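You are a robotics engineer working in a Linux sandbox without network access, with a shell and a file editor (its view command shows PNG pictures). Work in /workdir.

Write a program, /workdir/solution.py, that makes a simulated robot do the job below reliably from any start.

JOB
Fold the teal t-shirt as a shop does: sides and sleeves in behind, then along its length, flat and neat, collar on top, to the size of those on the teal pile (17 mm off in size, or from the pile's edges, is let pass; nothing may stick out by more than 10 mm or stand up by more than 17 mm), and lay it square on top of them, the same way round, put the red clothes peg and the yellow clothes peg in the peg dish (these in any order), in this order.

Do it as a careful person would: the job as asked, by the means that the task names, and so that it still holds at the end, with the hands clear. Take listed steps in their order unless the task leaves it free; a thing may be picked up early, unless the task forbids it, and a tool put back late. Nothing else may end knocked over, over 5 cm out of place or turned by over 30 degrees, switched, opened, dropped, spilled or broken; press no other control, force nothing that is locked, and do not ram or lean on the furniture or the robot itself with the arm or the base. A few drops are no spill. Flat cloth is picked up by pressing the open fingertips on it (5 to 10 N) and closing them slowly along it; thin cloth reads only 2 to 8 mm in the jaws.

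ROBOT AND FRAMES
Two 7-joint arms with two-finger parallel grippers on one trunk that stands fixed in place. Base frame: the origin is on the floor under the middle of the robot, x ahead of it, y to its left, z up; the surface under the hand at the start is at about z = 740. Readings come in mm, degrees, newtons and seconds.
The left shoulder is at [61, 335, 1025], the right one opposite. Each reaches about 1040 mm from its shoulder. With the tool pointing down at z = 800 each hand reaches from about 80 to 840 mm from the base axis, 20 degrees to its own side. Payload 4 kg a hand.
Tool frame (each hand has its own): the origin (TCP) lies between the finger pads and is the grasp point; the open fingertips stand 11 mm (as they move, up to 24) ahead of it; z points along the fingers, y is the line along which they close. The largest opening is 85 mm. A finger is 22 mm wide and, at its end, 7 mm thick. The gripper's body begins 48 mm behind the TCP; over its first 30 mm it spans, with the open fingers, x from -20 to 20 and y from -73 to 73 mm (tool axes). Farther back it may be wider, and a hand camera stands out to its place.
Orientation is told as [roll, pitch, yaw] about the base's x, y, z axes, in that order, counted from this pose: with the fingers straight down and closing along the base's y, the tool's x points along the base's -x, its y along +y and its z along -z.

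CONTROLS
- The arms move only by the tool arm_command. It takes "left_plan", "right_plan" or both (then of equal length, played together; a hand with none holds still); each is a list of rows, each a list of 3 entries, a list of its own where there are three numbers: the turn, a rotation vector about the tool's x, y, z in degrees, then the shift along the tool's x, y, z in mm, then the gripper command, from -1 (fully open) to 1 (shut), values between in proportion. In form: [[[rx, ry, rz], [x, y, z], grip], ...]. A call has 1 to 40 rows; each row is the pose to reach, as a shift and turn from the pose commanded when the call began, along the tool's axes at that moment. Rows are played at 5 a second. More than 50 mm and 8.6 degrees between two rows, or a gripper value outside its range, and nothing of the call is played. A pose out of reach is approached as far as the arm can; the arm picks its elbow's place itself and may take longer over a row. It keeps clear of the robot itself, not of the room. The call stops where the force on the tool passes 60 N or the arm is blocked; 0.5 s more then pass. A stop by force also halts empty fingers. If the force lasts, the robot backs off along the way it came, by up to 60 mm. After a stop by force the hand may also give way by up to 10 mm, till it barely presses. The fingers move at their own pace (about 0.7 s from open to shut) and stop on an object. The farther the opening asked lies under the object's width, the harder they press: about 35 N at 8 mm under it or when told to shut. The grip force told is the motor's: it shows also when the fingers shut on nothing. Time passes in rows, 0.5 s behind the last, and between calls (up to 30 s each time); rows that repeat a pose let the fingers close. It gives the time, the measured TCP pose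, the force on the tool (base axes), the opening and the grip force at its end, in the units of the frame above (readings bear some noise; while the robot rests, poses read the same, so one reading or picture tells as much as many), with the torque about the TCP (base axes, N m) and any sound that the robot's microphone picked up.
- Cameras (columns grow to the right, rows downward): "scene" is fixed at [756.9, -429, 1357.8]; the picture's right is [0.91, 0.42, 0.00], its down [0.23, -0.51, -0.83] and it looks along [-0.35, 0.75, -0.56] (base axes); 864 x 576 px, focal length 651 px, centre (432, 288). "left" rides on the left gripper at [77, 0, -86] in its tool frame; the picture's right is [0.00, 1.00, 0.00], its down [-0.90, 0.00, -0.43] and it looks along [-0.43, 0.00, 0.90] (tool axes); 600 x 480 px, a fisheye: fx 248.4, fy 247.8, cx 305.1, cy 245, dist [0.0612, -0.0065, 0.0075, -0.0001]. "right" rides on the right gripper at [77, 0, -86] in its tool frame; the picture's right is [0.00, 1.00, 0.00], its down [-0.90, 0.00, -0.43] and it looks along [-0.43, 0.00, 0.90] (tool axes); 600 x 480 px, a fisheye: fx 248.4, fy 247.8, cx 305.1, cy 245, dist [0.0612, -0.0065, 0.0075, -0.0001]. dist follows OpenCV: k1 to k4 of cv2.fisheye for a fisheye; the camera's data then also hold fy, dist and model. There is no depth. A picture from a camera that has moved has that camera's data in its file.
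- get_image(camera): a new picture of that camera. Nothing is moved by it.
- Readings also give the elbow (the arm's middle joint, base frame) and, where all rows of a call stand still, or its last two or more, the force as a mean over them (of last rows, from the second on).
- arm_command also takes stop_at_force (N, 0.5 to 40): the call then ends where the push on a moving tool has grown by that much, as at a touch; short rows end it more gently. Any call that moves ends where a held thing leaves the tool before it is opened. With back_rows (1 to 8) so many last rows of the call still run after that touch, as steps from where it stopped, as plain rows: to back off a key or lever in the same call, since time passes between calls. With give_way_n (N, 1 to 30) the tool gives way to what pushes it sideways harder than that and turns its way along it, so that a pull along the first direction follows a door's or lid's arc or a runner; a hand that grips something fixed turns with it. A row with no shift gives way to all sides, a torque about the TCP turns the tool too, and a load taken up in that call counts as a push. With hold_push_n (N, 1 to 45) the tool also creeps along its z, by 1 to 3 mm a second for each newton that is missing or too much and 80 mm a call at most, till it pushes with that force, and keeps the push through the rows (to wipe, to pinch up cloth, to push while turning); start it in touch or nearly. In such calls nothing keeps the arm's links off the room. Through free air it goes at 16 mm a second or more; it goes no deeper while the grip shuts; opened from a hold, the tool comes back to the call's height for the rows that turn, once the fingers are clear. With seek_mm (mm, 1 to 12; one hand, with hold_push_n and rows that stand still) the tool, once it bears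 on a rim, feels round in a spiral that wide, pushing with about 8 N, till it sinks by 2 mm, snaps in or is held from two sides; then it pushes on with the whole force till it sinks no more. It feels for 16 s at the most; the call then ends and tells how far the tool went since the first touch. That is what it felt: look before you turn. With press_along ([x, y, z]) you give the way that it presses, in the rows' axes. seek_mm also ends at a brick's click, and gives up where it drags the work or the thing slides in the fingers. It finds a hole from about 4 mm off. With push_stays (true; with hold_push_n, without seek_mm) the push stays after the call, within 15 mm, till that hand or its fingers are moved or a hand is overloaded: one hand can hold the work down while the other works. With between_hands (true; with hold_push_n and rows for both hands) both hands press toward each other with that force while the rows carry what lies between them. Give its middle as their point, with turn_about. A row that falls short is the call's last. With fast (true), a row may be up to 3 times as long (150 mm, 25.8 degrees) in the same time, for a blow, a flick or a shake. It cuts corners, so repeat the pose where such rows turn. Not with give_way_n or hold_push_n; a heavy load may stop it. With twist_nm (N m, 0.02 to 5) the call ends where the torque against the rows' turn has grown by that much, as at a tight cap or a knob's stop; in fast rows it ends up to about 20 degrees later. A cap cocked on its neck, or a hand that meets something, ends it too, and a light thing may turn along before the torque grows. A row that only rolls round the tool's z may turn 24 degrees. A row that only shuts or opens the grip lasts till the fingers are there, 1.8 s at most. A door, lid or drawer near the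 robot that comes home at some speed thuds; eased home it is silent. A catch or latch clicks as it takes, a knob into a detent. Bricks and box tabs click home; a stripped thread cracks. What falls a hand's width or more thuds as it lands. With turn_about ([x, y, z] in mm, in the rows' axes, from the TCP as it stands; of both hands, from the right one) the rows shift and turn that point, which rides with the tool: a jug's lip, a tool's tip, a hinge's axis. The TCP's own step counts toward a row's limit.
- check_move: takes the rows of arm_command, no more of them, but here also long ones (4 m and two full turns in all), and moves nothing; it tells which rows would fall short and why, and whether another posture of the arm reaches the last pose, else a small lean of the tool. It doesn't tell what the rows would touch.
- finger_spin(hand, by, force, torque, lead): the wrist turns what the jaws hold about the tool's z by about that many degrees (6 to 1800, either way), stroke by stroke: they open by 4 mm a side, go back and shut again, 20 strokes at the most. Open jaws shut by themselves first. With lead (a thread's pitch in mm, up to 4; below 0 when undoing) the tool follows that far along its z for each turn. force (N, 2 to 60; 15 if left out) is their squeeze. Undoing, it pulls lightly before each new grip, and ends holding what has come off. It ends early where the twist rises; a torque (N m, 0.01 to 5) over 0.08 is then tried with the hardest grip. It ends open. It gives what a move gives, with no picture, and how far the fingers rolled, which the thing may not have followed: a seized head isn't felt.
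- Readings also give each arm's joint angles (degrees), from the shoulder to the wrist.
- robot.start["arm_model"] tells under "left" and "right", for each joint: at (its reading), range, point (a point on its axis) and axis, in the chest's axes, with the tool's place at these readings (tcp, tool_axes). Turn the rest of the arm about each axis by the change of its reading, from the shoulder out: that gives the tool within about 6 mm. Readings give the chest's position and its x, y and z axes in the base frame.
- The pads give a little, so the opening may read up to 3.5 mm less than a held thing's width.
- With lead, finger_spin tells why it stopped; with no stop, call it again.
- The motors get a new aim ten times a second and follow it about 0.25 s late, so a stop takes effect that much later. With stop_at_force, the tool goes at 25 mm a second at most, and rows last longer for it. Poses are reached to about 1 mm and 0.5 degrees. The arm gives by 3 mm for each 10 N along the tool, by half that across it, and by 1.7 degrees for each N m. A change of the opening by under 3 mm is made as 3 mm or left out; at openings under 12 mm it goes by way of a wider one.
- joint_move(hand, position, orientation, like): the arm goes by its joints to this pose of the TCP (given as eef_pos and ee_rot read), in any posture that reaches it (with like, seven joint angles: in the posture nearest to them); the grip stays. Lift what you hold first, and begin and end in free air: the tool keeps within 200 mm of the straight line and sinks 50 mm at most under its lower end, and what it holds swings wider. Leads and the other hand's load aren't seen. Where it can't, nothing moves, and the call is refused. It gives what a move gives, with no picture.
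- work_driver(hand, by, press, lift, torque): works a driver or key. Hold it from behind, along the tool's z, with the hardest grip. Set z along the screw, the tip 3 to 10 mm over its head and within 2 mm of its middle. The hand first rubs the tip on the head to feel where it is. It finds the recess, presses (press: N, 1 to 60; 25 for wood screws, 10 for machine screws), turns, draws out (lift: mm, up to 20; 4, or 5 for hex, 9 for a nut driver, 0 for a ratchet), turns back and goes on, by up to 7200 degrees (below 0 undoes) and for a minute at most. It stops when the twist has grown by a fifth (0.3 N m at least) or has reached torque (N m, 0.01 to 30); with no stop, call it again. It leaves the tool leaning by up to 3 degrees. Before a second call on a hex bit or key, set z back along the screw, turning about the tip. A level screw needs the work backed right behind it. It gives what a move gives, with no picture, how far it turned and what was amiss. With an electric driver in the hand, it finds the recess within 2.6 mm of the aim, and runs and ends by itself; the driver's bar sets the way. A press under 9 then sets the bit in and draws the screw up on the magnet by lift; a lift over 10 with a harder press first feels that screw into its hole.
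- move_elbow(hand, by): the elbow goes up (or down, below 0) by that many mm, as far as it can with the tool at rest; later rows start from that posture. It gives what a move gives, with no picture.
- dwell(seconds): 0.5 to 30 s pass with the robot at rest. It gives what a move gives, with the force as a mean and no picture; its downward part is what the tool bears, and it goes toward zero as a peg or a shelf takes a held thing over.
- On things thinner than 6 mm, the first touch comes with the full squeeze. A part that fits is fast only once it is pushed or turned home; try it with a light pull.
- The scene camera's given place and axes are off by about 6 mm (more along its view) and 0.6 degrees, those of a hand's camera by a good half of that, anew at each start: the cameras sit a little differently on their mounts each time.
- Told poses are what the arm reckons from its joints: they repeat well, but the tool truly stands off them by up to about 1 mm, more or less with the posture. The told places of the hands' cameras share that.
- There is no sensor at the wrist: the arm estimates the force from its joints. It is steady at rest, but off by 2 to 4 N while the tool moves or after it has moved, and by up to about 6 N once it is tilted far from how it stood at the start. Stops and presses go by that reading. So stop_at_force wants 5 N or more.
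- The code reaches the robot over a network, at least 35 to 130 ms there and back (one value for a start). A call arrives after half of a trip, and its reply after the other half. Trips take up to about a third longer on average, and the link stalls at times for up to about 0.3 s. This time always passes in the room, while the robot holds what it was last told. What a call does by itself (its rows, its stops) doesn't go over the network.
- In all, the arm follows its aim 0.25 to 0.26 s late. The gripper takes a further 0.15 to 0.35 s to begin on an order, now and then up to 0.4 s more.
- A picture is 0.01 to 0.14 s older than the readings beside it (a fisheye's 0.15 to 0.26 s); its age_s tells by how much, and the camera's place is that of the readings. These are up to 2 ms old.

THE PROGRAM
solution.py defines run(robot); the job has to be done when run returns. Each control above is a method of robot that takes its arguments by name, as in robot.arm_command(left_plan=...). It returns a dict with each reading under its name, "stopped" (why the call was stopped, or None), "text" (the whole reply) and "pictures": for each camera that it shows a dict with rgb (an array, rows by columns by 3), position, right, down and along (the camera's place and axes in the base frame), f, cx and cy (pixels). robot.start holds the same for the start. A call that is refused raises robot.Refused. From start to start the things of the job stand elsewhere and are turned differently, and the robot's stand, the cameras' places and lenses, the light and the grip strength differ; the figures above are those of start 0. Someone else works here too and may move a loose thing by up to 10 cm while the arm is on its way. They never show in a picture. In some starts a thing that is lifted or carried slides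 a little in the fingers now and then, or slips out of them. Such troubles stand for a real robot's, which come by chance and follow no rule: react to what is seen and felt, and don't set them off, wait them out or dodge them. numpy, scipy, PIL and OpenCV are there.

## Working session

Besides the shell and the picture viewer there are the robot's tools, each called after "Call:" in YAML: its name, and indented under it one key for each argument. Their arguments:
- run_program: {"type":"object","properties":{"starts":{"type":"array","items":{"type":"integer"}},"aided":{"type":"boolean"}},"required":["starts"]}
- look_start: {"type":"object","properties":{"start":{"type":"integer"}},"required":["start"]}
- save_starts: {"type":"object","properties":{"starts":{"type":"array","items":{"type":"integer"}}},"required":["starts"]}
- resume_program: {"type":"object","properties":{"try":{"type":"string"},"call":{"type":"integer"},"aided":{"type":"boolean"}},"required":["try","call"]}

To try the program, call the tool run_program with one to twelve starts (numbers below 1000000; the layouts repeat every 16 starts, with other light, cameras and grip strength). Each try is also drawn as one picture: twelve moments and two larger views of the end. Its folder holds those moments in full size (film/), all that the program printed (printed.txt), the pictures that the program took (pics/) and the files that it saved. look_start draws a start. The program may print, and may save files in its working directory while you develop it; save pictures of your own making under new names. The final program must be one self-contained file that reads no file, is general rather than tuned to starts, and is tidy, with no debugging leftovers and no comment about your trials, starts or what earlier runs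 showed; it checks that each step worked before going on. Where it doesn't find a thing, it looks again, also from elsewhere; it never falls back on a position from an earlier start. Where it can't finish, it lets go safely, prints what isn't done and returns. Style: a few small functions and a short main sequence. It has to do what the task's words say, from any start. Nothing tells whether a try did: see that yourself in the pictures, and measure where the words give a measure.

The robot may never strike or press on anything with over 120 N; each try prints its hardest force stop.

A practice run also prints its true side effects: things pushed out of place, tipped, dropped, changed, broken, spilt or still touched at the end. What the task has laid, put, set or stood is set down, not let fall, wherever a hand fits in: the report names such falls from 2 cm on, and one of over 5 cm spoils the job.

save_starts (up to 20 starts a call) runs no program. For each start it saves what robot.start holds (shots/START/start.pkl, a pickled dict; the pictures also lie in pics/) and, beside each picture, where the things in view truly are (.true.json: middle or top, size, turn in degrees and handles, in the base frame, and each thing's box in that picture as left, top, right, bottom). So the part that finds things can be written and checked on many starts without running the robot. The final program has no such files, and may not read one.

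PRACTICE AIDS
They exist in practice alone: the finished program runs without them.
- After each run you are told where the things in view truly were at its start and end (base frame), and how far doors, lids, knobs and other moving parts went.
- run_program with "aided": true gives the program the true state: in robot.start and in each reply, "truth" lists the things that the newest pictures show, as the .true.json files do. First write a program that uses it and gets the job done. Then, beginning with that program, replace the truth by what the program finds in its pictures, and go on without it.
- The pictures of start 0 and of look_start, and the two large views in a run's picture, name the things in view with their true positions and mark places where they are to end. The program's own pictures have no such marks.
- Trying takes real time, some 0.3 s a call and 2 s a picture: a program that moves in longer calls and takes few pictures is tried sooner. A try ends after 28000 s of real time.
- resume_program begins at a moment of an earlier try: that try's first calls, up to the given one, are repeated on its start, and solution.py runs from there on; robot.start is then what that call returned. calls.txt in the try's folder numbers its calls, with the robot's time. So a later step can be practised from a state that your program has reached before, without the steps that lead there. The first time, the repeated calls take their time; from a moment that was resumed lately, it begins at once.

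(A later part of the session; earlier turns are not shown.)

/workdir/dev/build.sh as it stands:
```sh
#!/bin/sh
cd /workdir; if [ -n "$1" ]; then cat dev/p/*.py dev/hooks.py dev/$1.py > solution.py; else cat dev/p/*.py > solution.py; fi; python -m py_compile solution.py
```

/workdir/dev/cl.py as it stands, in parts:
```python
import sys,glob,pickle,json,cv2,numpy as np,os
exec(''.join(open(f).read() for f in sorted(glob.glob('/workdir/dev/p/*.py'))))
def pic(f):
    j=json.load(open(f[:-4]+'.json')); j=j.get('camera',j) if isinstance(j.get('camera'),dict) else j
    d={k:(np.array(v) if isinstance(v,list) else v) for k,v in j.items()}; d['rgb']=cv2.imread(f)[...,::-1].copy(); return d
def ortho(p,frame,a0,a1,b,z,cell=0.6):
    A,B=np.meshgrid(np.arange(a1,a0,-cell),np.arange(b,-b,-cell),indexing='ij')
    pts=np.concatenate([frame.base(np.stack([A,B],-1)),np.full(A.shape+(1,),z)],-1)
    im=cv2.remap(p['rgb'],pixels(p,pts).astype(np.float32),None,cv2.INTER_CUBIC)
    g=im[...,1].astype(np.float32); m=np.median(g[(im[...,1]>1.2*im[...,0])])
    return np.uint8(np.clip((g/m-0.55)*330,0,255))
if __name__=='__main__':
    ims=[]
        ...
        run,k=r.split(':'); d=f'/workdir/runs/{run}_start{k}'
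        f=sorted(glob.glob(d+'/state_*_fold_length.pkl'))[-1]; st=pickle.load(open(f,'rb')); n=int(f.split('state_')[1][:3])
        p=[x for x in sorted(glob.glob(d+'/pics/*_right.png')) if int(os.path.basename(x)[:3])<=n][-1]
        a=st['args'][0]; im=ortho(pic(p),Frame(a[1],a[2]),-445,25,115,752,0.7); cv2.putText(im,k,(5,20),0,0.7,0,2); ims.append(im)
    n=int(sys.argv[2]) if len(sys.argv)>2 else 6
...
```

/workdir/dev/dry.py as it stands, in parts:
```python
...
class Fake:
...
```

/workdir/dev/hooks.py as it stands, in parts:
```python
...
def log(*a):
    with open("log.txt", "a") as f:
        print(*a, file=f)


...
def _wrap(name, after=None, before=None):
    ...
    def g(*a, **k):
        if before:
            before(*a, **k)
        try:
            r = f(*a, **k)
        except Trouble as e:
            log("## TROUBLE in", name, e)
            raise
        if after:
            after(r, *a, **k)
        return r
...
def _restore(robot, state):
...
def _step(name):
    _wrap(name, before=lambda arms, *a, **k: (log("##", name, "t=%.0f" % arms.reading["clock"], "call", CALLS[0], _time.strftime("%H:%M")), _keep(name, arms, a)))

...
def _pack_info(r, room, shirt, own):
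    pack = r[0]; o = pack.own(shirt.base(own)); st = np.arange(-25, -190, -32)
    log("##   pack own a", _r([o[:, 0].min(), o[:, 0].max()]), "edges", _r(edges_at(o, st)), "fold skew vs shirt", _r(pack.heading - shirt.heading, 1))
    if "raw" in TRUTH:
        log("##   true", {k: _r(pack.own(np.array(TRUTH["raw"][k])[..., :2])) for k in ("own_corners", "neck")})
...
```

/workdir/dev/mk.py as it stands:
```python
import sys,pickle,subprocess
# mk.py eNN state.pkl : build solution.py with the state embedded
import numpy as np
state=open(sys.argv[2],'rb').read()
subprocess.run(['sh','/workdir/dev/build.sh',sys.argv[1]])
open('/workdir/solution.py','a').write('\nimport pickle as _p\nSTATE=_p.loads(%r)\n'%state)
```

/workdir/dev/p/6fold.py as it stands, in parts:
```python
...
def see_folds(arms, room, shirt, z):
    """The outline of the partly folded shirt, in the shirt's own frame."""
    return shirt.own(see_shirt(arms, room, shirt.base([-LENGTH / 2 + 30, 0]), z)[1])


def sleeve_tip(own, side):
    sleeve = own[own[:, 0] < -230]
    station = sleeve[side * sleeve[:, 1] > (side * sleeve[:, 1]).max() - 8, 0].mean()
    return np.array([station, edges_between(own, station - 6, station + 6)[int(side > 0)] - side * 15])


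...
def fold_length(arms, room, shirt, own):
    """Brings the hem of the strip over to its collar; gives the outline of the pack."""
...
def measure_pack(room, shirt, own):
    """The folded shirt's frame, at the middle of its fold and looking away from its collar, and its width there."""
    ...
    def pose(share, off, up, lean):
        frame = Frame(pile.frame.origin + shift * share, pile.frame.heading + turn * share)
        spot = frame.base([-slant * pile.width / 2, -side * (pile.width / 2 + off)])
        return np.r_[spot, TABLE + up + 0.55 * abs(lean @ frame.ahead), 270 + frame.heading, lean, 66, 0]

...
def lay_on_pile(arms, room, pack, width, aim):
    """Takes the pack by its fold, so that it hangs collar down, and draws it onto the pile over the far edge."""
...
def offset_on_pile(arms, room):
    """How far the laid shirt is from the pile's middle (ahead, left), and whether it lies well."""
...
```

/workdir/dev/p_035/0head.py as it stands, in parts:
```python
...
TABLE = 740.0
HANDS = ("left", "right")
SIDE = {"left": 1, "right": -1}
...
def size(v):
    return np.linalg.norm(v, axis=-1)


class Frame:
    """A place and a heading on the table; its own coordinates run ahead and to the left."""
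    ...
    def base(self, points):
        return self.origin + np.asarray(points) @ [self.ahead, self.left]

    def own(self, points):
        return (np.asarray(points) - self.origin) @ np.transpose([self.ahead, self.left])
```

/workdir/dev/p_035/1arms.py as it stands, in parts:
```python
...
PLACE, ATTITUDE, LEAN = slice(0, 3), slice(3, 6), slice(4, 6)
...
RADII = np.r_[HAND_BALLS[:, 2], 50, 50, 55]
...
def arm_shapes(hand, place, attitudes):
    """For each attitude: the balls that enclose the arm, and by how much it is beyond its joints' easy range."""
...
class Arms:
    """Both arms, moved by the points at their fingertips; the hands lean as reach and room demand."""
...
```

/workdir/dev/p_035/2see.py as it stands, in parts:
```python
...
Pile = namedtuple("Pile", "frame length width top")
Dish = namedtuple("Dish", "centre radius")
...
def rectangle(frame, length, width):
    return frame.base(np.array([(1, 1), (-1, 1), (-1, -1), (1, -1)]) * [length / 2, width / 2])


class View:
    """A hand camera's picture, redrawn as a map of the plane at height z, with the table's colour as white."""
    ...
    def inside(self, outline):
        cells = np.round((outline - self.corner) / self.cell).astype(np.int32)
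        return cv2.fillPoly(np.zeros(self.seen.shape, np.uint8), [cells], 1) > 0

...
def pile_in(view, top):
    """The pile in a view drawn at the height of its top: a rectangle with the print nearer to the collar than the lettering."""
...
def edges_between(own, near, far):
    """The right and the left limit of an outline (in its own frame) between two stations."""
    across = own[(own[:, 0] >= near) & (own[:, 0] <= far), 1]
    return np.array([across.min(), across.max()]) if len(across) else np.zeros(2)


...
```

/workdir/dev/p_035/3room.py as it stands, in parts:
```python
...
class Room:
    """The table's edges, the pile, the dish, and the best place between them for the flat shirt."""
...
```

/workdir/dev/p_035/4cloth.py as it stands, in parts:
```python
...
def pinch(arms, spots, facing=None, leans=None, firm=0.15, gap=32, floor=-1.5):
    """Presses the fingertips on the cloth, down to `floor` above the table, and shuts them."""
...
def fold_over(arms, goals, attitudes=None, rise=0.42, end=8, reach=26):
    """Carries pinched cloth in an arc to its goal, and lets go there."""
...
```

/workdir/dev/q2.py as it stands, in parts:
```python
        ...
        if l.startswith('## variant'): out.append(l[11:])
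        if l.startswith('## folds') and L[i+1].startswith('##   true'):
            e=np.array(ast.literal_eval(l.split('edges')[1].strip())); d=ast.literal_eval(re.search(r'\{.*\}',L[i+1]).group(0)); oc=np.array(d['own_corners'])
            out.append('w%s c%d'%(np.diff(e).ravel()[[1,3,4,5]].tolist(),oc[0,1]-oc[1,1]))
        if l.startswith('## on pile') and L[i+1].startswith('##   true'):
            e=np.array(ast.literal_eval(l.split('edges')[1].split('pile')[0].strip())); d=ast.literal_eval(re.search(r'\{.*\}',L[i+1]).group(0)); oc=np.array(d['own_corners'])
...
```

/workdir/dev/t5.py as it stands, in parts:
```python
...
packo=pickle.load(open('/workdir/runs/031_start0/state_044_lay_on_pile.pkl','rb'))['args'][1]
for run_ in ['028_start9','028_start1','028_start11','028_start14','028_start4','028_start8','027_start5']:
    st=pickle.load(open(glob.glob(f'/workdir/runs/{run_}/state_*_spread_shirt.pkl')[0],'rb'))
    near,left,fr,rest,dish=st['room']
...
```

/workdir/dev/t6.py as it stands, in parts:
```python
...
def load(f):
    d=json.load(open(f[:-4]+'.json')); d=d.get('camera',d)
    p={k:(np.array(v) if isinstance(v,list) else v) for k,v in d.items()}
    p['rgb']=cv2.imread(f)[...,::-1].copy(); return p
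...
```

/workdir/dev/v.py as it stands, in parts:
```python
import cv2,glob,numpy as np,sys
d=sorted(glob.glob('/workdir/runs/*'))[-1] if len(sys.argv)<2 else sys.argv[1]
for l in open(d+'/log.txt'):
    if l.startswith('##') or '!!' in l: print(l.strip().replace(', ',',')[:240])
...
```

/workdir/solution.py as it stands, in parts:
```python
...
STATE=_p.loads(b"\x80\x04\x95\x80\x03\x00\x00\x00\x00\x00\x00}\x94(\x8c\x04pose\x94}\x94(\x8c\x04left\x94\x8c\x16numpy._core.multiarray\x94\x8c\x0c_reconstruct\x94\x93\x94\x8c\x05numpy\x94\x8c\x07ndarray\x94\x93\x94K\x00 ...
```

View /workdir/pics/m.png

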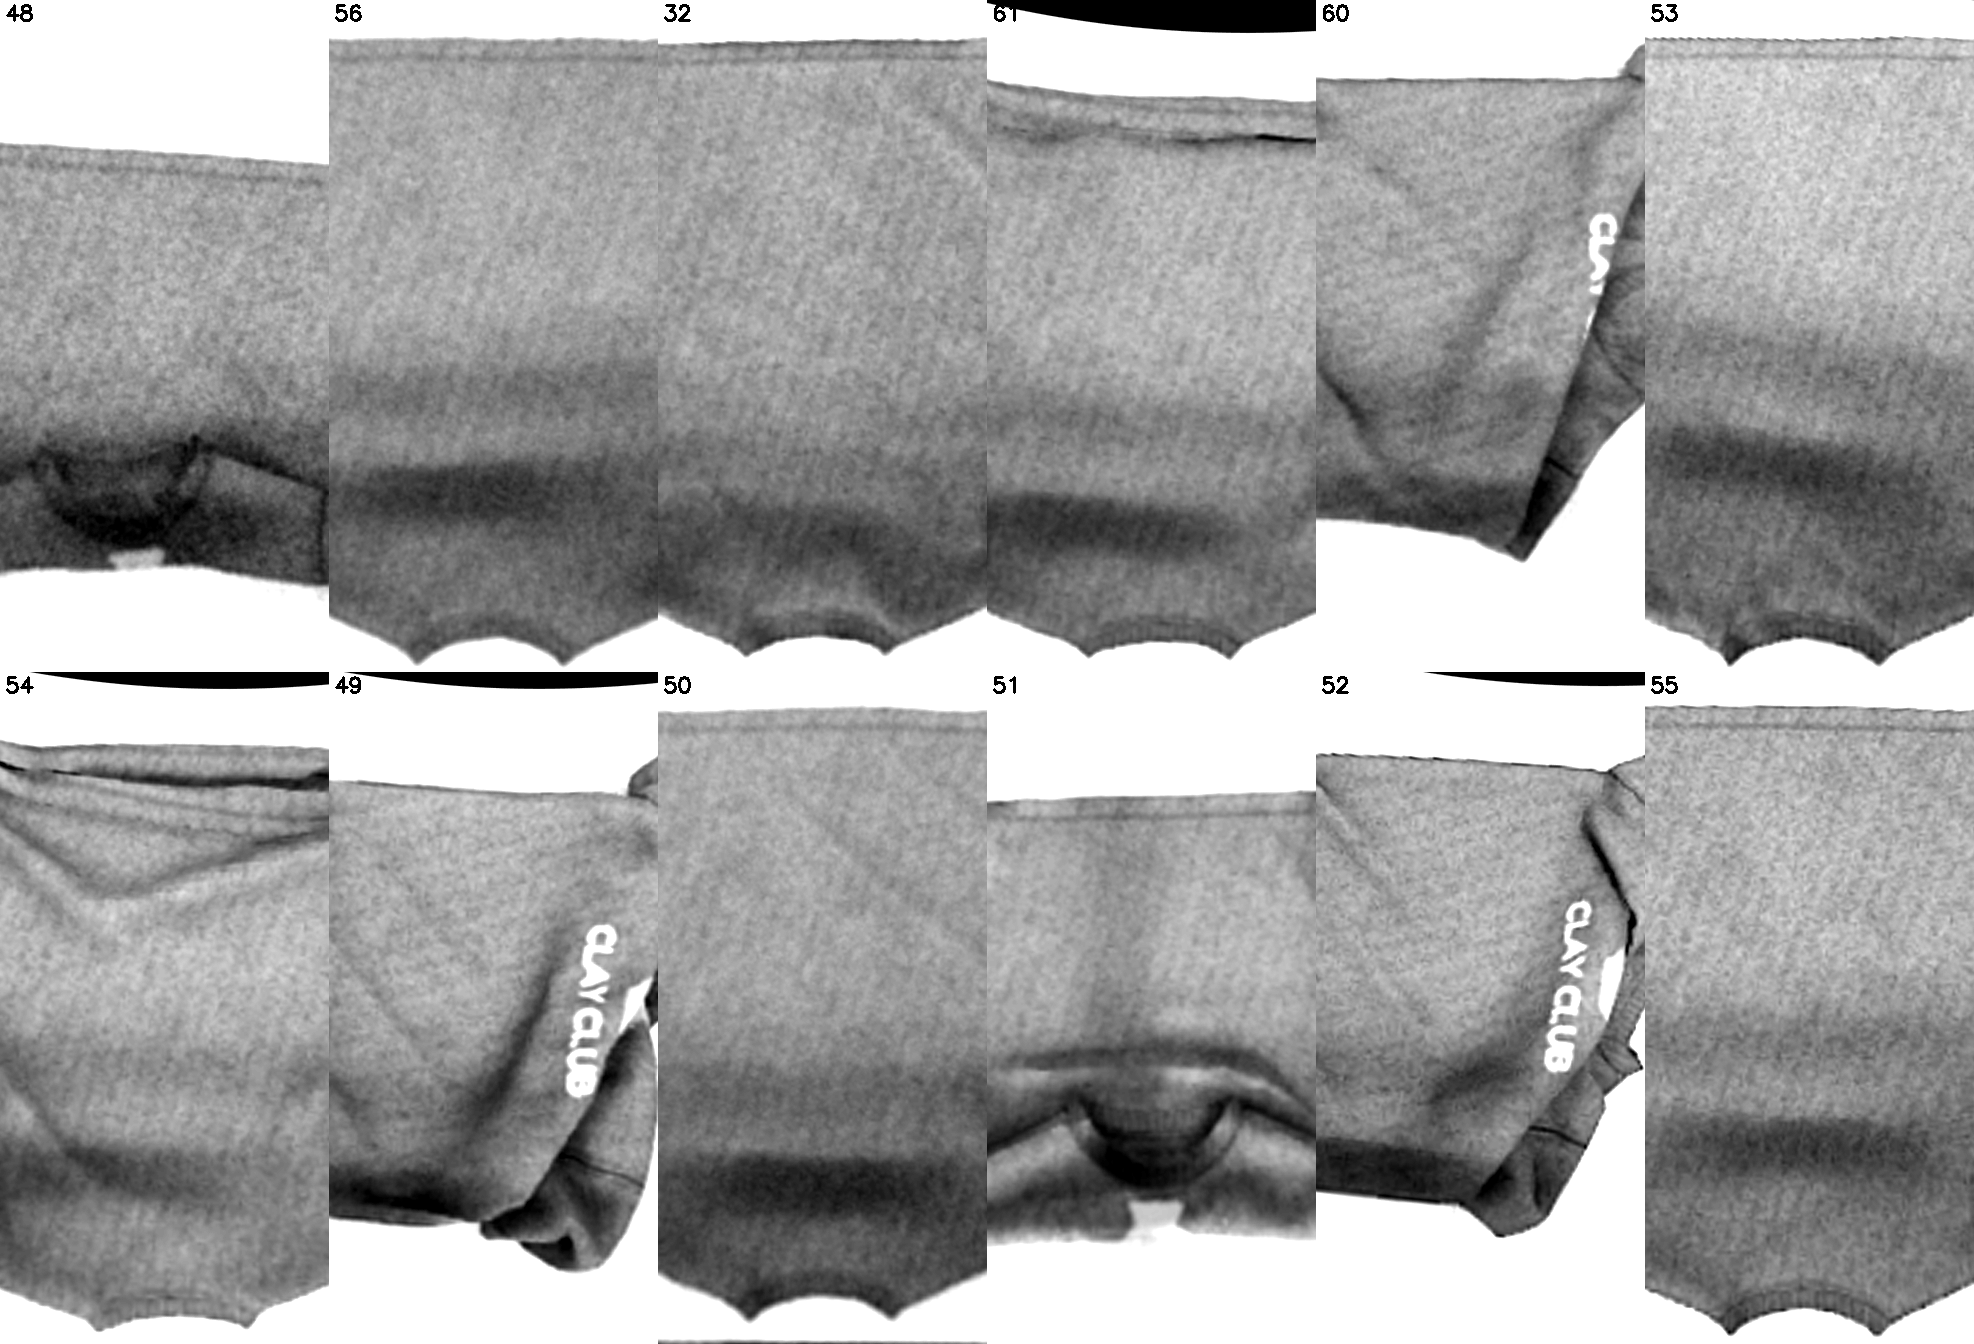

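```bash
cd /workdir; python - <<'EOF'
s=open('dev/cl.py').read()
s=s.replace("""        p=[x for x in sorted(glob.glob(d+'/pics/*_right.png')) if int(os.path.basename(x)[:3])<=n][-1]
""","""        p=nth(d,n)
""").replace("if __name__","""def nth(d,n):
    c=sum('get_image' in l for l in open(d+'/calls.txt') if l.split()[0].isdigit() and int(l.split()[0])<=n)
    return [x for x in sorted(glob.glob(d+'/pics/*.png')) if not os.path.basename(x).startswith('000')][c-1]
if __name__""")
open('dev/cl.py','w').write(s)
EOF
python dev/cl.py 036:48,036:56,035:32,036:61,036:60,036:53,036:54,036:49,036:50,036:51,036:52,036:55
```

```text
(no output)
```

View /workdir/pics/m.png

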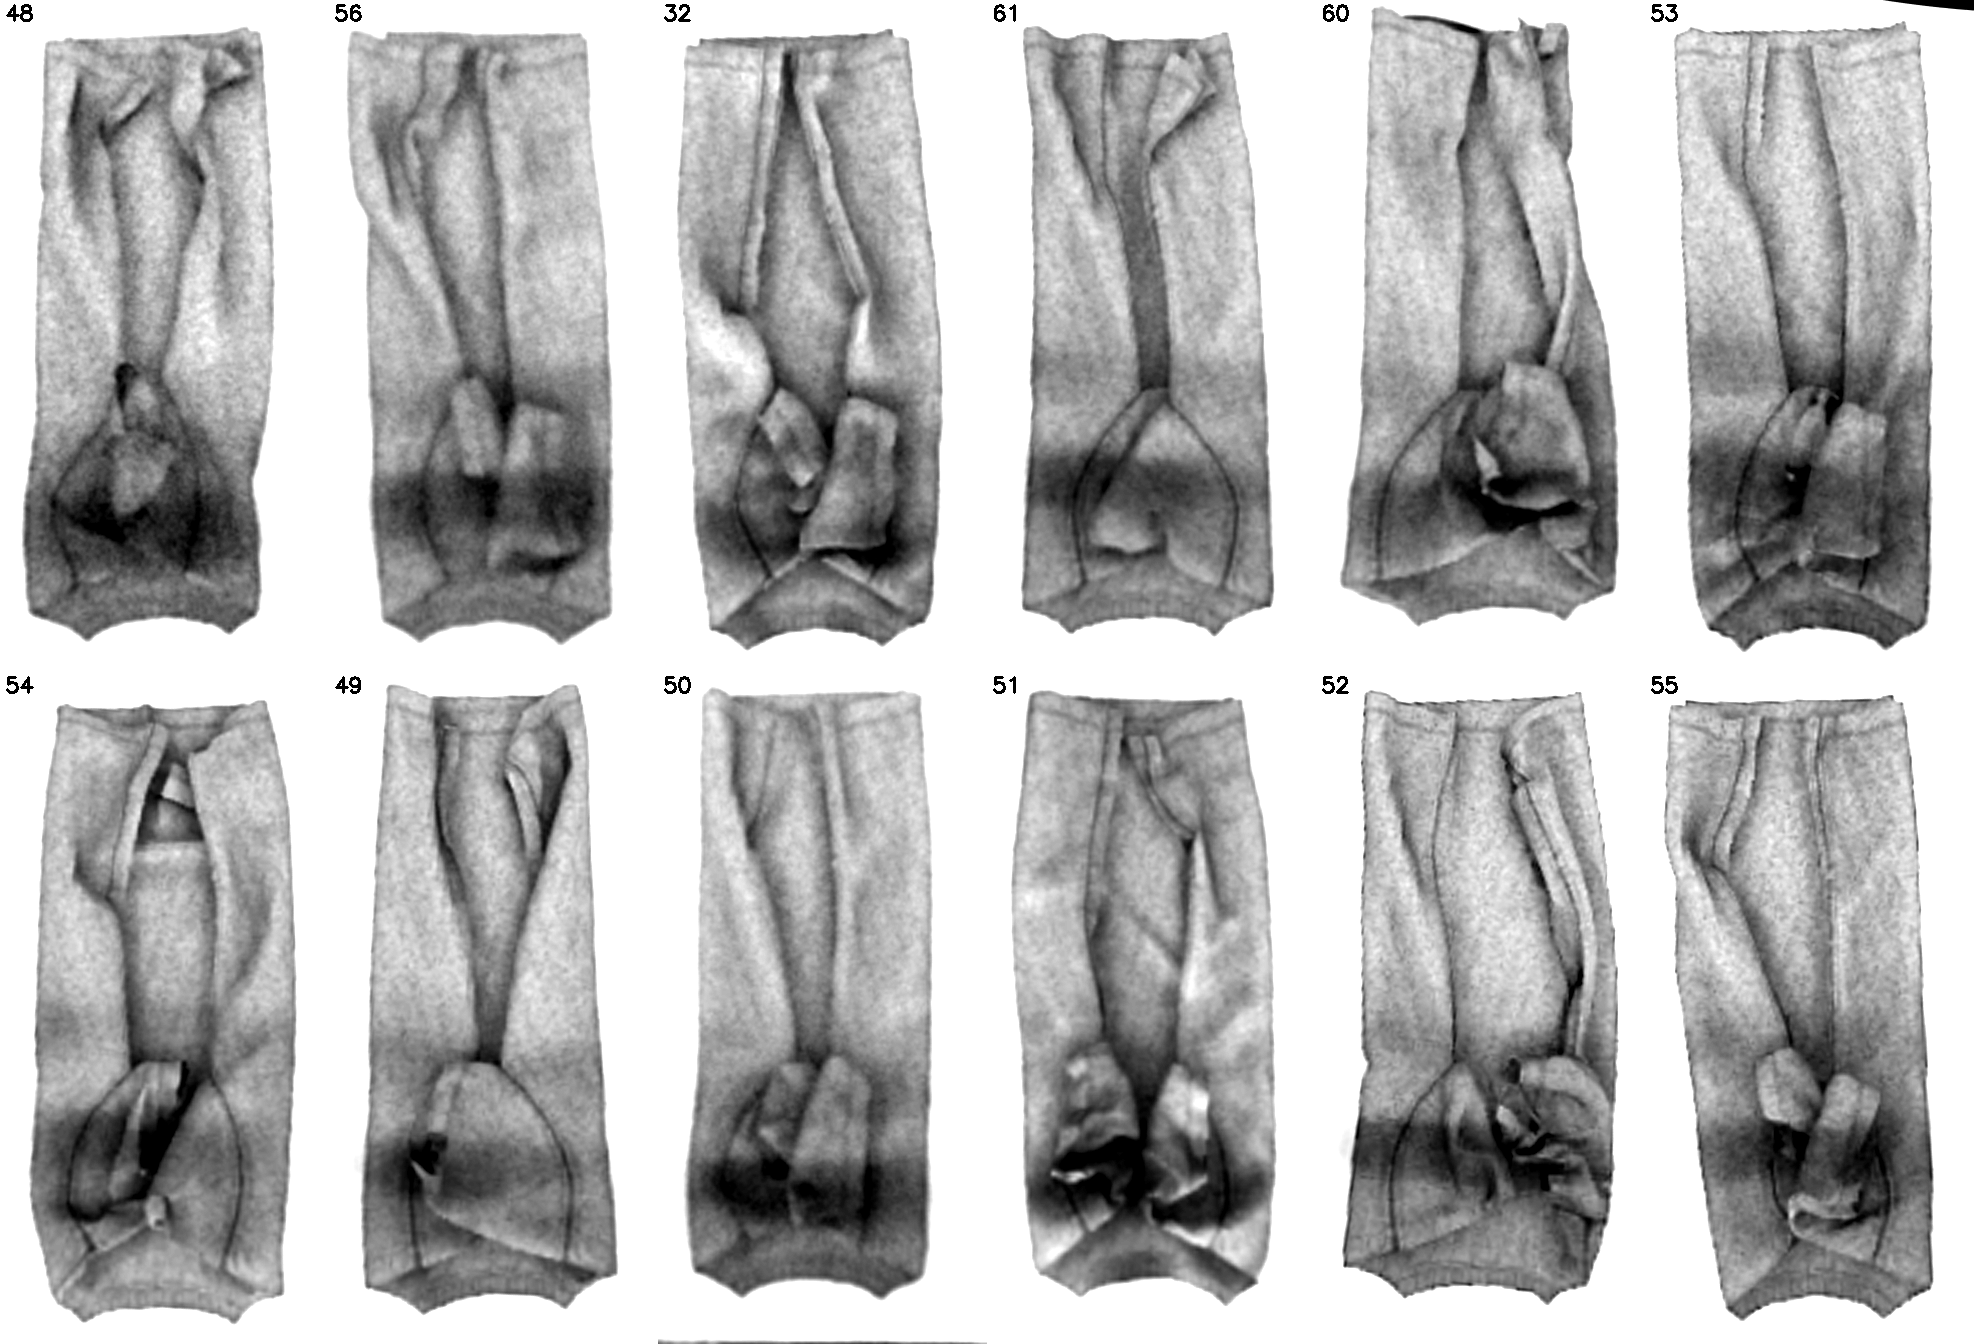

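```bash
cd /workdir; cat > /tmp/d.py <<'EOF'
import sys,os,pickle,glob,numpy as np
sys.path.insert(0,'/workdir/dev'); from dry import Fake
os.chdir('/tmp')
exec(''.join(open(f).read() for f in sorted(glob.glob('/workdir/dev/p/*.py'))))
flat=pickle.load(open('/workdir/runs/036_start55/state_085_fold_sides.pkl','rb'))['args'][1]
print(sleeve_tip(flat,1),sleeve_tip(flat,-1))
def gapmin(arms):
    s={h:arm_shapes(h,arms.pose[h][PLACE],arms.pose[h][None,ATTITUDE])[0][0] for h in HANDS}
    return int((size(s['left'][:,None]-s['right'])-RADII[:,None]-RADII).min())
for run_ in ['036_start%d'%k for k in (48,49,50,51,52,53,54,55,56,60,61)]+['028_start9','028_start11','028_start14','035_start47']:
    st=pickle.load(open(glob.glob(f'/workdir/runs/{run_}/state_*_spread_shirt.pkl')[0],'rb'))
    near,left,fr,rest,dish=st['room']
    f=Fake(); arms=Arms(f); arms.room=room=Room(near,left,Pile(Frame(fr[1],fr[2]),rest[0],rest[1],802),Dish(*dish))
    arms.rest(*HANDS); shirt=room.hem; out=[]
    for hand,other in (HANDS[::-1],HANDS):
        s=SIDE[hand]; tip=sleeve_tip(flat,s)
        pinch(arms,{hand:shirt.base([-55,s*145]),other:shirt.base(tip)},{hand:shirt.heading-s*22,other:shirt.heading},firm=1,gap=28)
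        out.append(([(arms.pose[h][ATTITUDE]-[180+shirt.heading,0,0]).round().astype(int).tolist() for h in (hand,other)],gapmin(arms)))
        fold_over(arms,{hand:shirt.base([-55,s*40]),other:shirt.base([tip[0]-15,s*180-tip[1]])})
        out.append(gapmin(arms))
    print(run_,shirt.origin.round(),shirt.heading,str(out).replace(' ',''))
EOF
python /tmp/d.py 2>&1 | tail -40
```

```text
[-308.90090616  187.93388638] [-342.12324158 -191.89473165]
036_start48 [812.  86.] 0 [([[26,11,5],[-2,27,-1]],97),98,([[-28,13,-7],[4,24,2]],94),119]
036_start49 [ 816. -163.] 0 [([[22,3,1],[-14,29,-7]],100),106,([[-42,16,-14],[9,21,3]],91),94]
036_start50 [756.  43.] 0 [([[25,8,4],[-9,15,-2]],97),128,([[-23,6,-2],[1,21,0]],102),129]
036_start51 [750.   2.] 0 [([[22,6,2],[-1,18,0]],104),128,([[-21,8,-3],[4,18,1]],97),120]
036_start52 [750. -54.] 0 [([[22,6,2],[1,15,0]],101),126,([[-26,8,-4],[6,18,2]],96),107]
036_start53 [743.  87.] 10 [([[22,8,5],[-7,27,1]],96),104,([[-21,0,0],[3,12,3]],101),124]
036_start54 [ 750. -108.] 0 [([[22,6,2],[-1,15,0]],106),120,([[-30,8,-4],[7,18,2]],95),102]
036_start55 [750.  23.] 0 [([[23,6,2],[0,18,0]],101),130,([[-25,5,-2],[5,18,2]],96),126]
036_start56 [748.  73.] -5 [([[23,6,2],[-2,12,-1]],101),135,([[-20,8,-4],[-3,18,-2]],94),103]
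036_start60 [ 750. -125.] 0 [([[21,3,1],[-2,15,0]],101),109,([[-31,8,-5],[6,18,2]],93),106]
036_start61 [750. -70.] 0 [([[21,6,2],[0,15,0]],103),123,([[-27,8,-4],[5,18,2]],94),107]
028_start9 [ 810. -155.] 0 [([[23,6,2],[-9,27,-4]],102),123,([[-31,15,-9],[5,24,2]],92),82]
028_start11 [ 750. -236.] 0 [([[21,0,0],[-25,30,-14]],173),161,([[-44,11,-10],[7,15,2]],90),78]
028_start14 [ 750. -156.] 0 [([[23,0,0],[-13,18,-4]],106),117,([[-28,8,-4],[4,21,1]],99),83]
035_start47 [758. -61.] 0 [([[21,6,2],[1,18,0]],106),128,([[-26,8,-4],[0,21,0]],94),96]
```

```bash
cd /workdir; cat > dev/two.py <<'EOF'

def fold_sides(arms, room, shirt, flat):
    far, near = HANDS[::room.side]
    for side in (-1, 1):
        seam, tip = np.array([P["a"], edges_between(flat, P["a"] - 5, P["a"] + 5)[int(side > 0)] - side * 13]), sleeve_tip(flat, side)
        pinch(arms, {far: shirt.base(seam), near: shirt.base(tip)}, {far: shirt.heading - side * P["turn"], near: shirt.heading}, firm=1, gap=28)
        fold_over(arms, {far: shirt.base([seam[0], side * (room.pile.width + P["w1"]) - seam[1]]),
                         near: shirt.base([tip[0] + P["da"], side * (room.pile.width + P["w2"]) - tip[1]])}, reach=P["reach"])
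    return see_folds(arms, room, shirt, TABLE + 8)
P = dict(a=-45, turn=15, w1=5, w2=1, da=-10, reach=20)
EOF
cat dev/two.py > dev/e27.py; cat >> dev/e27.py <<'EOF'
_step("fold_sides")
def run(robot):
    arms, room, (shirt, flat) = _restore(robot, STATE)
    pack, width = measure_pack(room, shirt, fold_length(arms, room, shirt, fold_sides(arms, room, shirt, flat)))
    lay_on_pile(arms, room, pack, width, np.zeros(2))
    offset_on_pile(arms, room)
    log("## end", arms.reading["clock"], _time.strftime("%H:%M"))
EOF
python - <<'EOF'
s=open('/tmp/d.py').read()
s=s.replace("for hand,other in (HANDS[::-1],HANDS):\n        s=SIDE[hand];","hand,other=HANDS[::room.side]\n    for s in (-1,1):\n       ")
open('/tmp/d.py','w').write(s)
EOF
python /tmp/d.py 2>&1 | tail -16; python dev/mk.py e27 runs/036_start55/state_085_fold_sides.pkl
```

```text
[-308.90090616  187.93388638] [-342.12324158 -191.89473165]
036_start48 [812.  86.] 0 [([[1,21,0],[14,12,3]],92),80,([[-28,13,-7],[4,24,2]],94),119]
036_start49 [ 816. -163.] 0 [([[22,3,1],[-14,29,-7]],100),106,([[-11,15,-3],[-20,17,-6]],90),71]
036_start50 [756.  43.] 0 [([[1,15,0],[-3,9,0]],96),73,([[-23,6,-2],[1,21,0]],102),129]
036_start51 [750.   2.] 0 [([[-7,18,-2],[2,6,0]],90),84,([[-21,8,-3],[4,18,1]],97),120]
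036_start52 [750. -54.] 0 [([[22,6,2],[1,15,0]],101),126,([[4,12,1],[2,12,0]],94),77]
036_start53 [743.  87.] 10 [([[9,17,6],[-1,9,1]],95),80,([[-21,0,0],[3,12,3]],101),124]
036_start54 [ 750. -108.] 0 [([[22,6,2],[-1,15,0]],106),120,([[-15,9,-2],[-9,12,-2]],91),76]
036_start55 [750.  23.] 0 [([[-6,18,-2],[5,6,1]],88),86,([[-25,5,-2],[5,18,2]],96),126]
036_start56 [748.  73.] -5 [([[17,9,2],[2,12,-1]],98),83,([[-20,8,-4],[-3,18,-2]],94),103]
036_start60 [ 750. -125.] 0 [([[21,3,1],[-2,15,0]],101),109,([[-16,6,-2],[-5,12,-1]],93),69]
036_start61 [750. -70.] 0 [([[21,6,2],[0,15,0]],103),123,([[-7,12,-2],[-4,12,-1]],90),76]
028_start9 [ 810. -155.] 0 [([[23,6,2],[-9,27,-4]],102),123,([[-5,15,-1],[-14,17,-4]],92),74]
028_start11 [ 750. -236.] 0 [([[21,0,0],[-25,30,-14]],173),161,([[-19,0,0],[-5,12,-1]],96),82]
028_start14 [ 750. -156.] 0 [([[23,0,0],[-13,18,-4]],106),117,([[-23,3,-1],[-3,12,-1]],95),77]
035_start47 [758. -61.] 0 [([[21,6,2],[1,18,0]],106),128,([[-7,15,-2],[-3,12,-1]],81),81]
```

Call:
resume_program:
  try: "036_start55"
  call: 85
  aided: true

```text
start 55: the program ran to its end; ended at 299 s after 32 calls; force stops 0; side effects: none; picture: runs/040_start55/film.png
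truly, at the start (base frame, mm): teal t-shirt middle [392.0, 24.0, 766.0], its own corners (two of the hem, then the upper outer ends) [[411.0, 24.0, 741.0], [358.0, 65.0, 741.0], [324.0, 90.0, 745.0], [481.0, -19.0, 741.0]], the middle of its top edge [348.0, 130.0, 741.0], 24% lying open; clothes peg middle [343.0, 257.0, 747.0], turned 159.0 degrees; dish top [588.0, 356.0, 747.0], turned -92.0 degrees; clothes peg middle [329.0, 536.0, 747.0], turned 33.0 degrees; peg dish middle [588.0, 356.0, 761.0], turned -92.0 degrees; folded teal t-shirt middle [453.0, -368.0, 792.0], turned -96.0 degrees
truly, at the end (base frame, mm): teal t-shirt middle [438.0, -363.0, 816.0], its own corners (two of the hem, then the upper outer ends) [[548.0, -322.0, 813.0], [540.0, -399.0, 810.0], [475.0, -387.0, 822.0], [447.0, -346.0, 809.0]], the middle of its top edge [543.0, -371.0, 809.0], 25% lying open; clothes peg middle [364.0, 344.0, 747.0], turned 180.0 degrees; dish top [588.0, 356.0, 747.0], turned -92.0 degrees; clothes peg middle [329.0, 536.0, 747.0], turned 33.0 degrees; folded teal t-shirt middle [453.0, -368.0, 792.0], turned -96.0 degrees; folded teal t-shirt middle [458.0, -368.0, 771.0], turned -95.0 degrees; peg dish middle [588.0, 356.0, 761.0], turned -92.0 degrees; folded teal t-shirt middle [452.0, -376.0, 750.0], turned -98.0 degrees
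```

```bash
cd /workdir; cat > dev/v2.py <<'EOF'
import sys,glob,os
sys.argv=sys.argv[:2]
exec(open('/workdir/dev/cl.py').read().split("if __name__")[0])
ds=sorted(glob.glob('/workdir/runs/*'))[-int(sys.argv[1]) if len(sys.argv)>1 else -1:]
ims=[]
for d in ds:
    if d==ds[-1] or len(ds)<4:
        for l in open(d+'/log.txt'):
            if l.startswith(('## folds','##   true','## on pile','## TROUBLE','##   pack own','## top')) or '!!' in l: print(l.strip().replace(', ',',').replace("'",'')[3:200])
    st=pickle.load(open(glob.glob(d+'/state_*_fold_length.pkl')[0],'rb')); a=st['args'][0]
    ps=[x for x in sorted(glob.glob(d+'/pics/*_right.png')) if not os.path.basename(x).startswith('000')]
    fr=Frame(a[1],a[2]); pf=st['room'][2]
    s=ortho(pic(ps[-3]),fr,-445,25,115,752,0.7)
    p=ortho(pic(ps[-2]),fr,-445,-190,115,756,0.7); q=ortho(pic(ps[-1]),Frame(pf[1],pf[2]),-130,130,115,816,0.7)
    cv2.rectangle(q,(int((115-90.5)/.7),int(19.5/.7)),(int(205.5/.7),int(240.5/.7)),0,1)
    ims.append(np.hstack([s,cv2.resize(np.vstack([p,q]),s.shape[::-1])]))
cv2.imwrite('/workdir/pics/m.png',np.hstack(ims))
EOF
python dev/v2.py
```

```text
folds a [-435,1] edges [[-71,85],[-71,85],[-72,82],[-72,84],[-73,82],[-75,81]]
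  true {own_corners: [[-6,27],[-5,-4],[-354,-9],[-303,28]],neck: [-421,6]} top 785.0
folds a [-431,-223] edges [[-73,95],[-69,91],[-69,91],[-69,93],[-70,94],[-72,94]]
  true {own_corners: [[-427,34],[-428,1],[-348,-8],[-304,27]],neck: [-416,7]} top 781.0
  pack own a [-207,1] edges [[-82,82],[-82,82],[-82,78],[-82,76],[-84,80],[-85,81]] fold skew vs shirt -0.1
  true {own_corners: [[-203,21],[-204,-12],[-124,-21],[-80,15]],neck: [-192,-6]}
on pile True print [-13,-2] turn 7.0 a [-119,109] edges [[-83,77],[-85,82],[-86,89],[-85,95],[-84,88]] pile [453,-367,-6,222,183]
  true {corners: [[78,100],[-111,74],[-109,-78],[79,-84]],own_corners: [[89,55],[90,-22],[24,-17],[-8,21]],neck: [90,6]} top 842.0
numpy/_core/fromnumeric.py:3860: RuntimeWarning: Mean of empty slice.
  return _methods._mean(a, axis=axis, dtype=dtype,
numpy/_core/_methods.py:144: RuntimeWarning: invalid value encountered in divide
  ret = ret.dtype.type(ret / rcount)
<string>:11: RuntimeWarning: invalid value encountered in cast
```

View /workdir/pics/m.png

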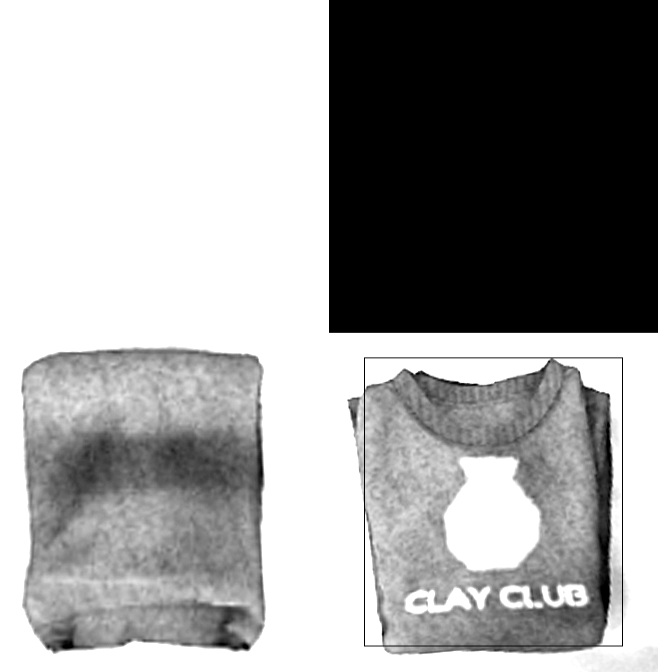

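```bash
cd /workdir; sed -i 's/ps\[-3\]/ps[-4]/; s/ps\[-2\]/ps[-3]/' dev/v2.py; python dev/v2.py >/dev/null; grep -E '^  [0-9]|>|!!' runs/040_start55/log.txt | cut -c1-110 | sed -n 1,24p
```

```text
  199.3 L n19 [707, -130, 850, 169, 18, -9, 28, 0] err 3.7 w 27.3 F [3, 1, 0] j [37, 63, 1, 38, 3, 60, -27] re
  199.3 R n19 [410, -174, 850, 179, 6, 0, 28, 0] err 0.9 w 28.1 F [0, 0, -1] j [27, 20, 1, 119, 4, 35, -30] re
  207.1 L n7 [707, -130, 738, 169, 18, -3, 0, -11] err 3.2 w 1.9 F [1, 2, 7] j [40, 74, 4, 30, 6, 60, -30] rea
  207.1 R n7 [410, -174, 738, 179, 6, 0, 0, -4] err 6.6 w 4.9 F [-2, 4, 9] j [28, 35, 2, 124, 5, 15, -32] real
  209.9 L n8 [706, -19, 748, 169, 12, -9, 0, -11] err 1.9 w 1.9 F [0, 2, 2] j [25, 64, -4, 52, 1, 50, -16] rea
  209.9 R n8 [399, 25, 748, 179, 12, 0, 0, -4] err 2.3 w 2.7 F [-1, 0, 3] j [60, 42, 12, 106, 5, 25, -57] real
  211.5 L n1 [706, -19, 748, 169, 12, -9, 28, -11] err 3.0 w 28.1 F [1, 2, 0] j [25, 64, -4, 52, 1, 49, -16] r
  211.5 R n1 [399, 25, 748, 179, 12, 0, 28, -4] err 1.8 w 27.5 F [-1, 0, 1] j [60, 42, 12, 106, 5, 25, -57] re
  213.0 L n4 [711, 3, 808, 169, 12, -9, 28, -11] err 1.9 w 28.1 F [1, 0, 0] j [23, 59, -5, 52, 1, 55, -14] rea
  213.0 R n4 [399, 48, 808, 179, 12, 0, 28, -4] err 1.5 w 27.5 F [0, 0, 0] j [62, 37, 12, 100, 5, 36, -57] rea
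  216.4 L n8 [705, 166, 850, 165, 15, -8, 28, -11] err 1.9 w 28.1 F [2, 1, 1] j [8, 47, -8, 71, 2, 47, 1] real
  216.4 R n8 [441, 206, 850, 185, 24, 7, 28, -4] err 0.7 w 28.1 F [0, 0, 2] j [72, 44, 17, 80, 10, 39, -64] re
  224.1 L n7 [705, 166, 738, 165, 9, -2, 0, -7] err 3.9 w 1.9 F [1, -3, 7] j [12, 59, -4, 65, 4, 48, -2] real 
  224.1 R n7 [441, 206, 738, 185, 18, 1, 0, -11] err 5.8 w 2.4 F [1, -2, 7] j [68, 57, 13, 71, 7, 42, -61] rea
  227.0 L n9 [706, 61, 748, 165, 9, -2, 0, -7] err 1.4 w 1.9 F [0, 1, 2] j [22, 62, -2, 54, 4, 54, -11] real 1
  227.0 R n9 [432, 14, 748, 185, 18, 1, 0, -11] err 1.9 w 2.4 F [1, 0, 0] j [60, 42, 15, 109, 10, 18, -55] rea
  229.2 L n1 [706, 61, 748, 165, 9, -2, 28, -7] err 2.3 w 28.1 F [0, 1, 0] j [22, 62, -2, 55, 4, 54, -11] real
  229.2 R n1 [432, 14, 748, 185, 18, 1, 28, -11] err 1.8 w 27.5 F [1, 0, 0] j [60, 42, 15, 108, 10, 18, -55] r
  230.7 L n4 [700, 38, 808, 165, 9, -2, 28, -7] err 2.2 w 28.1 F [1, 1, -1] j [24, 59, -2, 50, 4, 62, -12] rea
  230.7 R n4 [434, -9, 808, 185, 18, 1, 28, -11] err 1.4 w 27.5 F [0, -1, -1] j [58, 33, 14, 110, 11, 24, -52]
  234.7 L n13 [440, 480, 1020, 180, 0, 0, 28, -7] err 0.9 w 28.1 F [1, -1, -2] j [-18, 15, 4, 89, -1, 76, 22] 
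  236.8 R n7 [466, 18, 1100, 180, 0, 0, 85, -11] err 0.8 w 85.3 F [0, 0, 0] j [42, 33, 6, 49, -3, 98, -38] rea
  241.8 L n16 [734, 89, 850, 115, 18, -44, 32, -7] err 2.5 w 31.3 F [0, 1, 2] j [-14, 58, -31, 74, -30, 36, 87
  241.8 R n16 [735, -45, 850, 243, 18, 35, 32, -11] err 2.3 w 31.6 F [0, 0, -1] j [-2, 55, -26, 70, -17, 35, 6
```

View /workdir/pics/m.png

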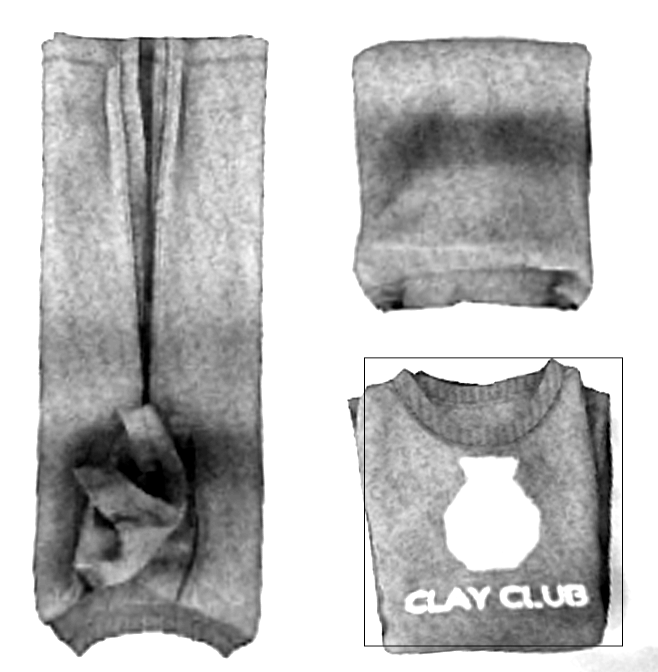

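```bash
cd /workdir; cat > dev/t7.py <<'EOF'
import sys,glob,os
exec(open('/workdir/dev/cl.py').read().split("if __name__")[0])
# pile detection over the first pictures of all whole runs
PILES={0:(571,-325,-23),1:(616,-579,19),2:(667,-279,-2),3:(601,-460,2),4:(444,-521,-13),5:(426,-359,-26),6:(554,-492,4),7:(453,-368,-6),8:(612,-251,-5),9:(577,-640,-24),10:(616,-500,4),11:(467,-631,30),12:(595,-442,24),13:(547,-396,27),14:(488,-633,-4),15:(646,-441,28)}
seen={}
for d in sorted(glob.glob('/workdir/runs/0*')):
    k=int(d.split('start')[1])
    if int(os.path.basename(d)[:3])>=27 and len(glob.glob(d+'/pics/*_right.png'))>5 and (glob.glob(d+'/state_*spread*') or k==59): seen[k]=d
ims=[]
for k,d in sorted(seen.items()):
    ps=[x for x in sorted(glob.glob(d+'/pics/*_right.png')) if not os.path.basename(x).startswith('000')]
    x,y,h=PILES[k%16]; out=[]
    for i,(half,cell) in ((0,(450,2.0)),(1,(450,2.0)),(4,(200,1.0))):
        v=View(pic(ps[i]),np.array([x,y]),789 if cell==1 else 800,half,cell); p=pile_in(v,802)
        out.append(None if p is None else np.round([*Frame([x,y],h).own(p.frame.origin),p.frame.heading-h,p.length,p.width]).astype(int).tolist())
    print(k,str(out).replace(' ',''))
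EOF
python dev/t7.py; python - <<'EOF'
import sys,glob,os
exec(open('/workdir/dev/cl.py').read().split("if __name__")[0])
for d,i,(x,y) in (('036_start59',0,(467,-631)),('036_start59',1,(467,-631)),('036_start59',4,(467,-631)),('036_start48',0,(571,-325)),('036_start51',0,(601,-460))):
    ps=[p for p in sorted(glob.glob('/workdir/runs/'+d+'/pics/*_right.png')) if not os.path.basename(p).startswith('000')]
    f=Frame([x,y],{467:30,571:-23,601:2}[x]); v=View(pic(ps[i]),np.array([x,y]),797,200,2.0)
    for name,r in (('text',rectangle(Frame(f.base([-66,0]),f.heading),24,120)),('cloth',rectangle(Frame(f.base([0,62]),f.heading),60,24)),('print',rectangle(Frame(f.base([8,0]),f.heading),40,36))):
        m=v.rgb[v.inside(r)]; print(d,i,name,'red',np.percentile(m[:,0],[10,50,90]).round(2),'r/g',np.percentile(m[:,0]/m[:,1],[10,50,90]).round(2))
EOF
```

```text
0 [[-6,-3,0,213,173],[2,-4,-2,213,176],[-5,-3,-1,219,180]]
1 [[-3,13,2,206,180],[-7,-3,-1,209,170],[-4,5,-1,215,178]]
2 [[-11,3,-2,213,172],[-1,-6,-1,207,170],[-4,5,-1,215,177]]
4 [[0,6,3,209,178],[0,-5,-1,210,171],[-1,-1,0,215,177]]
5 [[3,6,0,212,174],[-4,2,-1,212,174],[2,4,0,219,179]]
7 [[2,4,1,212,174],[-1,0,-1,214,175],[-1,3,0,218,180]]
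8 [[-2,-1,-3,212,176],[5,8,-2,208,193],[-2,1,-1,215,177]]
9 [[-8,4,1,216,182],[2,-5,-1,212,174],[-2,-5,-1,218,180]]
11 [[3,5,1,218,182],[-1,-1,-1,214,174],[-3,4,0,219,181]]
13 [[-4,4,0,209,172],[-3,-6,0,210,171],[-4,3,0,215,177]]
14 [[0,3,0,215,190],[4,2,-2,218,180],[1,0,-1,223,184]]
17 [[1,0,1,214,187],[3,2,-1,216,176],[3,-2,-1,221,182]]
19 [[-8,4,0,212,178],[0,-4,-1,215,176],[-6,2,0,220,181]]
20 [[9,5,3,217,181],[-1,8,-2,218,179],[8,5,0,223,184]]
22 [[-1,16,0,207,173],[-5,5,-1,209,172],[1,10,0,215,178]]
24 [[0,5,-3,214,179],[-1,16,-2,214,199],[0,5,-1,218,180]]
25 [[-11,11,1,214,180],[-2,-6,-1,209,171],[-3,-2,0,216,177]]
26 [[9,6,-2,215,180],[8,-2,-2,212,175],[7,5,-1,219,180]]
27 [[8,8,1,217,180],[-3,2,-1,213,174],[1,4,-1,220,180]]
28 [[2,5,0,209,175],[2,2,-1,210,173],[4,2,-1,216,179]]
29 [[2,3,0,211,175],[-1,2,-1,213,174],[1,2,-1,218,180]]
30 [[2,11,2,211,185],[0,0,0,212,173],[0,3,-1,218,180]]
31 [[-2,5,0,211,177],[2,-1,-1,214,174],[0,0,0,218,180]]
32 [[-8,4,0,213,174],[-6,-4,0,213,175],[-7,6,0,220,180]]
33 [[-2,9,2,211,182],[-3,-2,-1,212,173],[-4,4,-1,217,179]]
34 [[-6,-5,-2,219,175],[6,-2,-2,214,176],[-3,-5,-1,218,179]]
35 [[-3,7,-1,208,175],[1,-3,-2,210,173],[-2,2,-2,216,178]]
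36 [[10,3,3,212,180],[8,3,-1,213,174],[5,1,0,219,180]]
37 [[-4,5,0,213,175],[-5,-5,-1,212,172],[-8,4,0,218,179]]
38 [[1,6,0,209,177],[1,0,-1,211,174],[2,1,0,217,179]]
39 [[-4,7,0,208,170],[-6,-8,-1,207,170],[-7,5,0,214,175]]
43 [[1,10,1,213,177],[-9,-4,-1,209,170],[-8,1,-1,216,178]]
44 [[2,3,-1,214,179],[2,3,-2,215,176],[3,1,-1,220,182]]
46 [[3,17,0,210,184],[-3,2,-1,212,172],[0,7,-1,216,179]]
47 [[-4,6,0,210,176],[-5,-1,-1,211,173],[-2,4,-1,217,178]]
48 [[-3,3,-1,210,171],[0,-3,-2,210,172],[-2,4,-1,216,177]]
49 [[2,7,1,212,185],[0,3,-1,213,174],[2,1,-1,220,181]]
50 [[-5,2,-2,213,173],[-2,2,-2,210,173],[2,4,-1,215,177]]
51 [[2,4,-1,211,177],[3,0,-2,210,174],[4,-1,-1,217,180]]
52 [[6,10,1,210,177],[2,3,-1,212,173],[3,3,0,218,179]]
53 [[3,4,1,214,176],[0,1,-1,215,176],[0,4,1,221,181]]
54 [[-2,4,0,215,180],[-3,1,-1,217,179],[-3,4,0,222,182]]
55 [[2,5,0,214,175],[-4,2,-1,215,176],[-1,5,0,220,181]]
56 [[0,1,-3,214,179],[2,9,-2,214,194],[0,5,-1,221,182]]
59 [None,None,None]
60 [[-1,9,0,213,179],[-5,1,-1,214,176],[-1,6,0,221,181]]
61 [[1,6,0,210,173],[-4,0,0,212,172],[0,4,0,217,179]]
036_start59 0 text red [0.22 0.3  0.43] r/g [0.59 0.71 0.8 ]
036_start59 0 cloth red [0.2  0.22 0.23] r/g [0.56 0.59 0.61]
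036_start59 0 print red [0.62 0.8  0.83] r/g [1.18 1.34 1.41]
036_start59 1 text red [0.2  0.27 0.4 ] r/g [0.59 0.7  0.81]
036_start59 1 cloth red [0.2  0.22 0.23] r/g [0.55 0.57 0.59]
036_start59 1 print red [0.6  0.77 0.8 ] r/g [1.19 1.37 1.42]
036_start59 4 text red [0.24 0.32 0.46] r/g [0.58 0.69 0.8 ]
036_start59 4 cloth red [0.24 0.25 0.27] r/g [0.55 0.58 0.6 ]
036_start59 4 print red [0.6  0.82 0.85] r/g [1.1  1.32 1.38]
036_start48 0 text red [0.33 0.48 0.73] r/g [0.54 0.7  0.87]
036_start48 0 cloth red [0.32 0.34 0.35] r/g [0.53 0.54 0.55]
036_start48 0 print red [0.78 1.05 1.07] r/g [1.05 1.23 1.24]
036_start51 0 text red [0.32 0.49 0.67] r/g [0.55 0.72 0.84]
036_start51 0 cloth red [0.31 0.32 0.33] r/g [0.52 0.53 0.54]
036_start51 0 print red [0.93 1.12 1.14] r/g [1.15 1.3  1.33]
```

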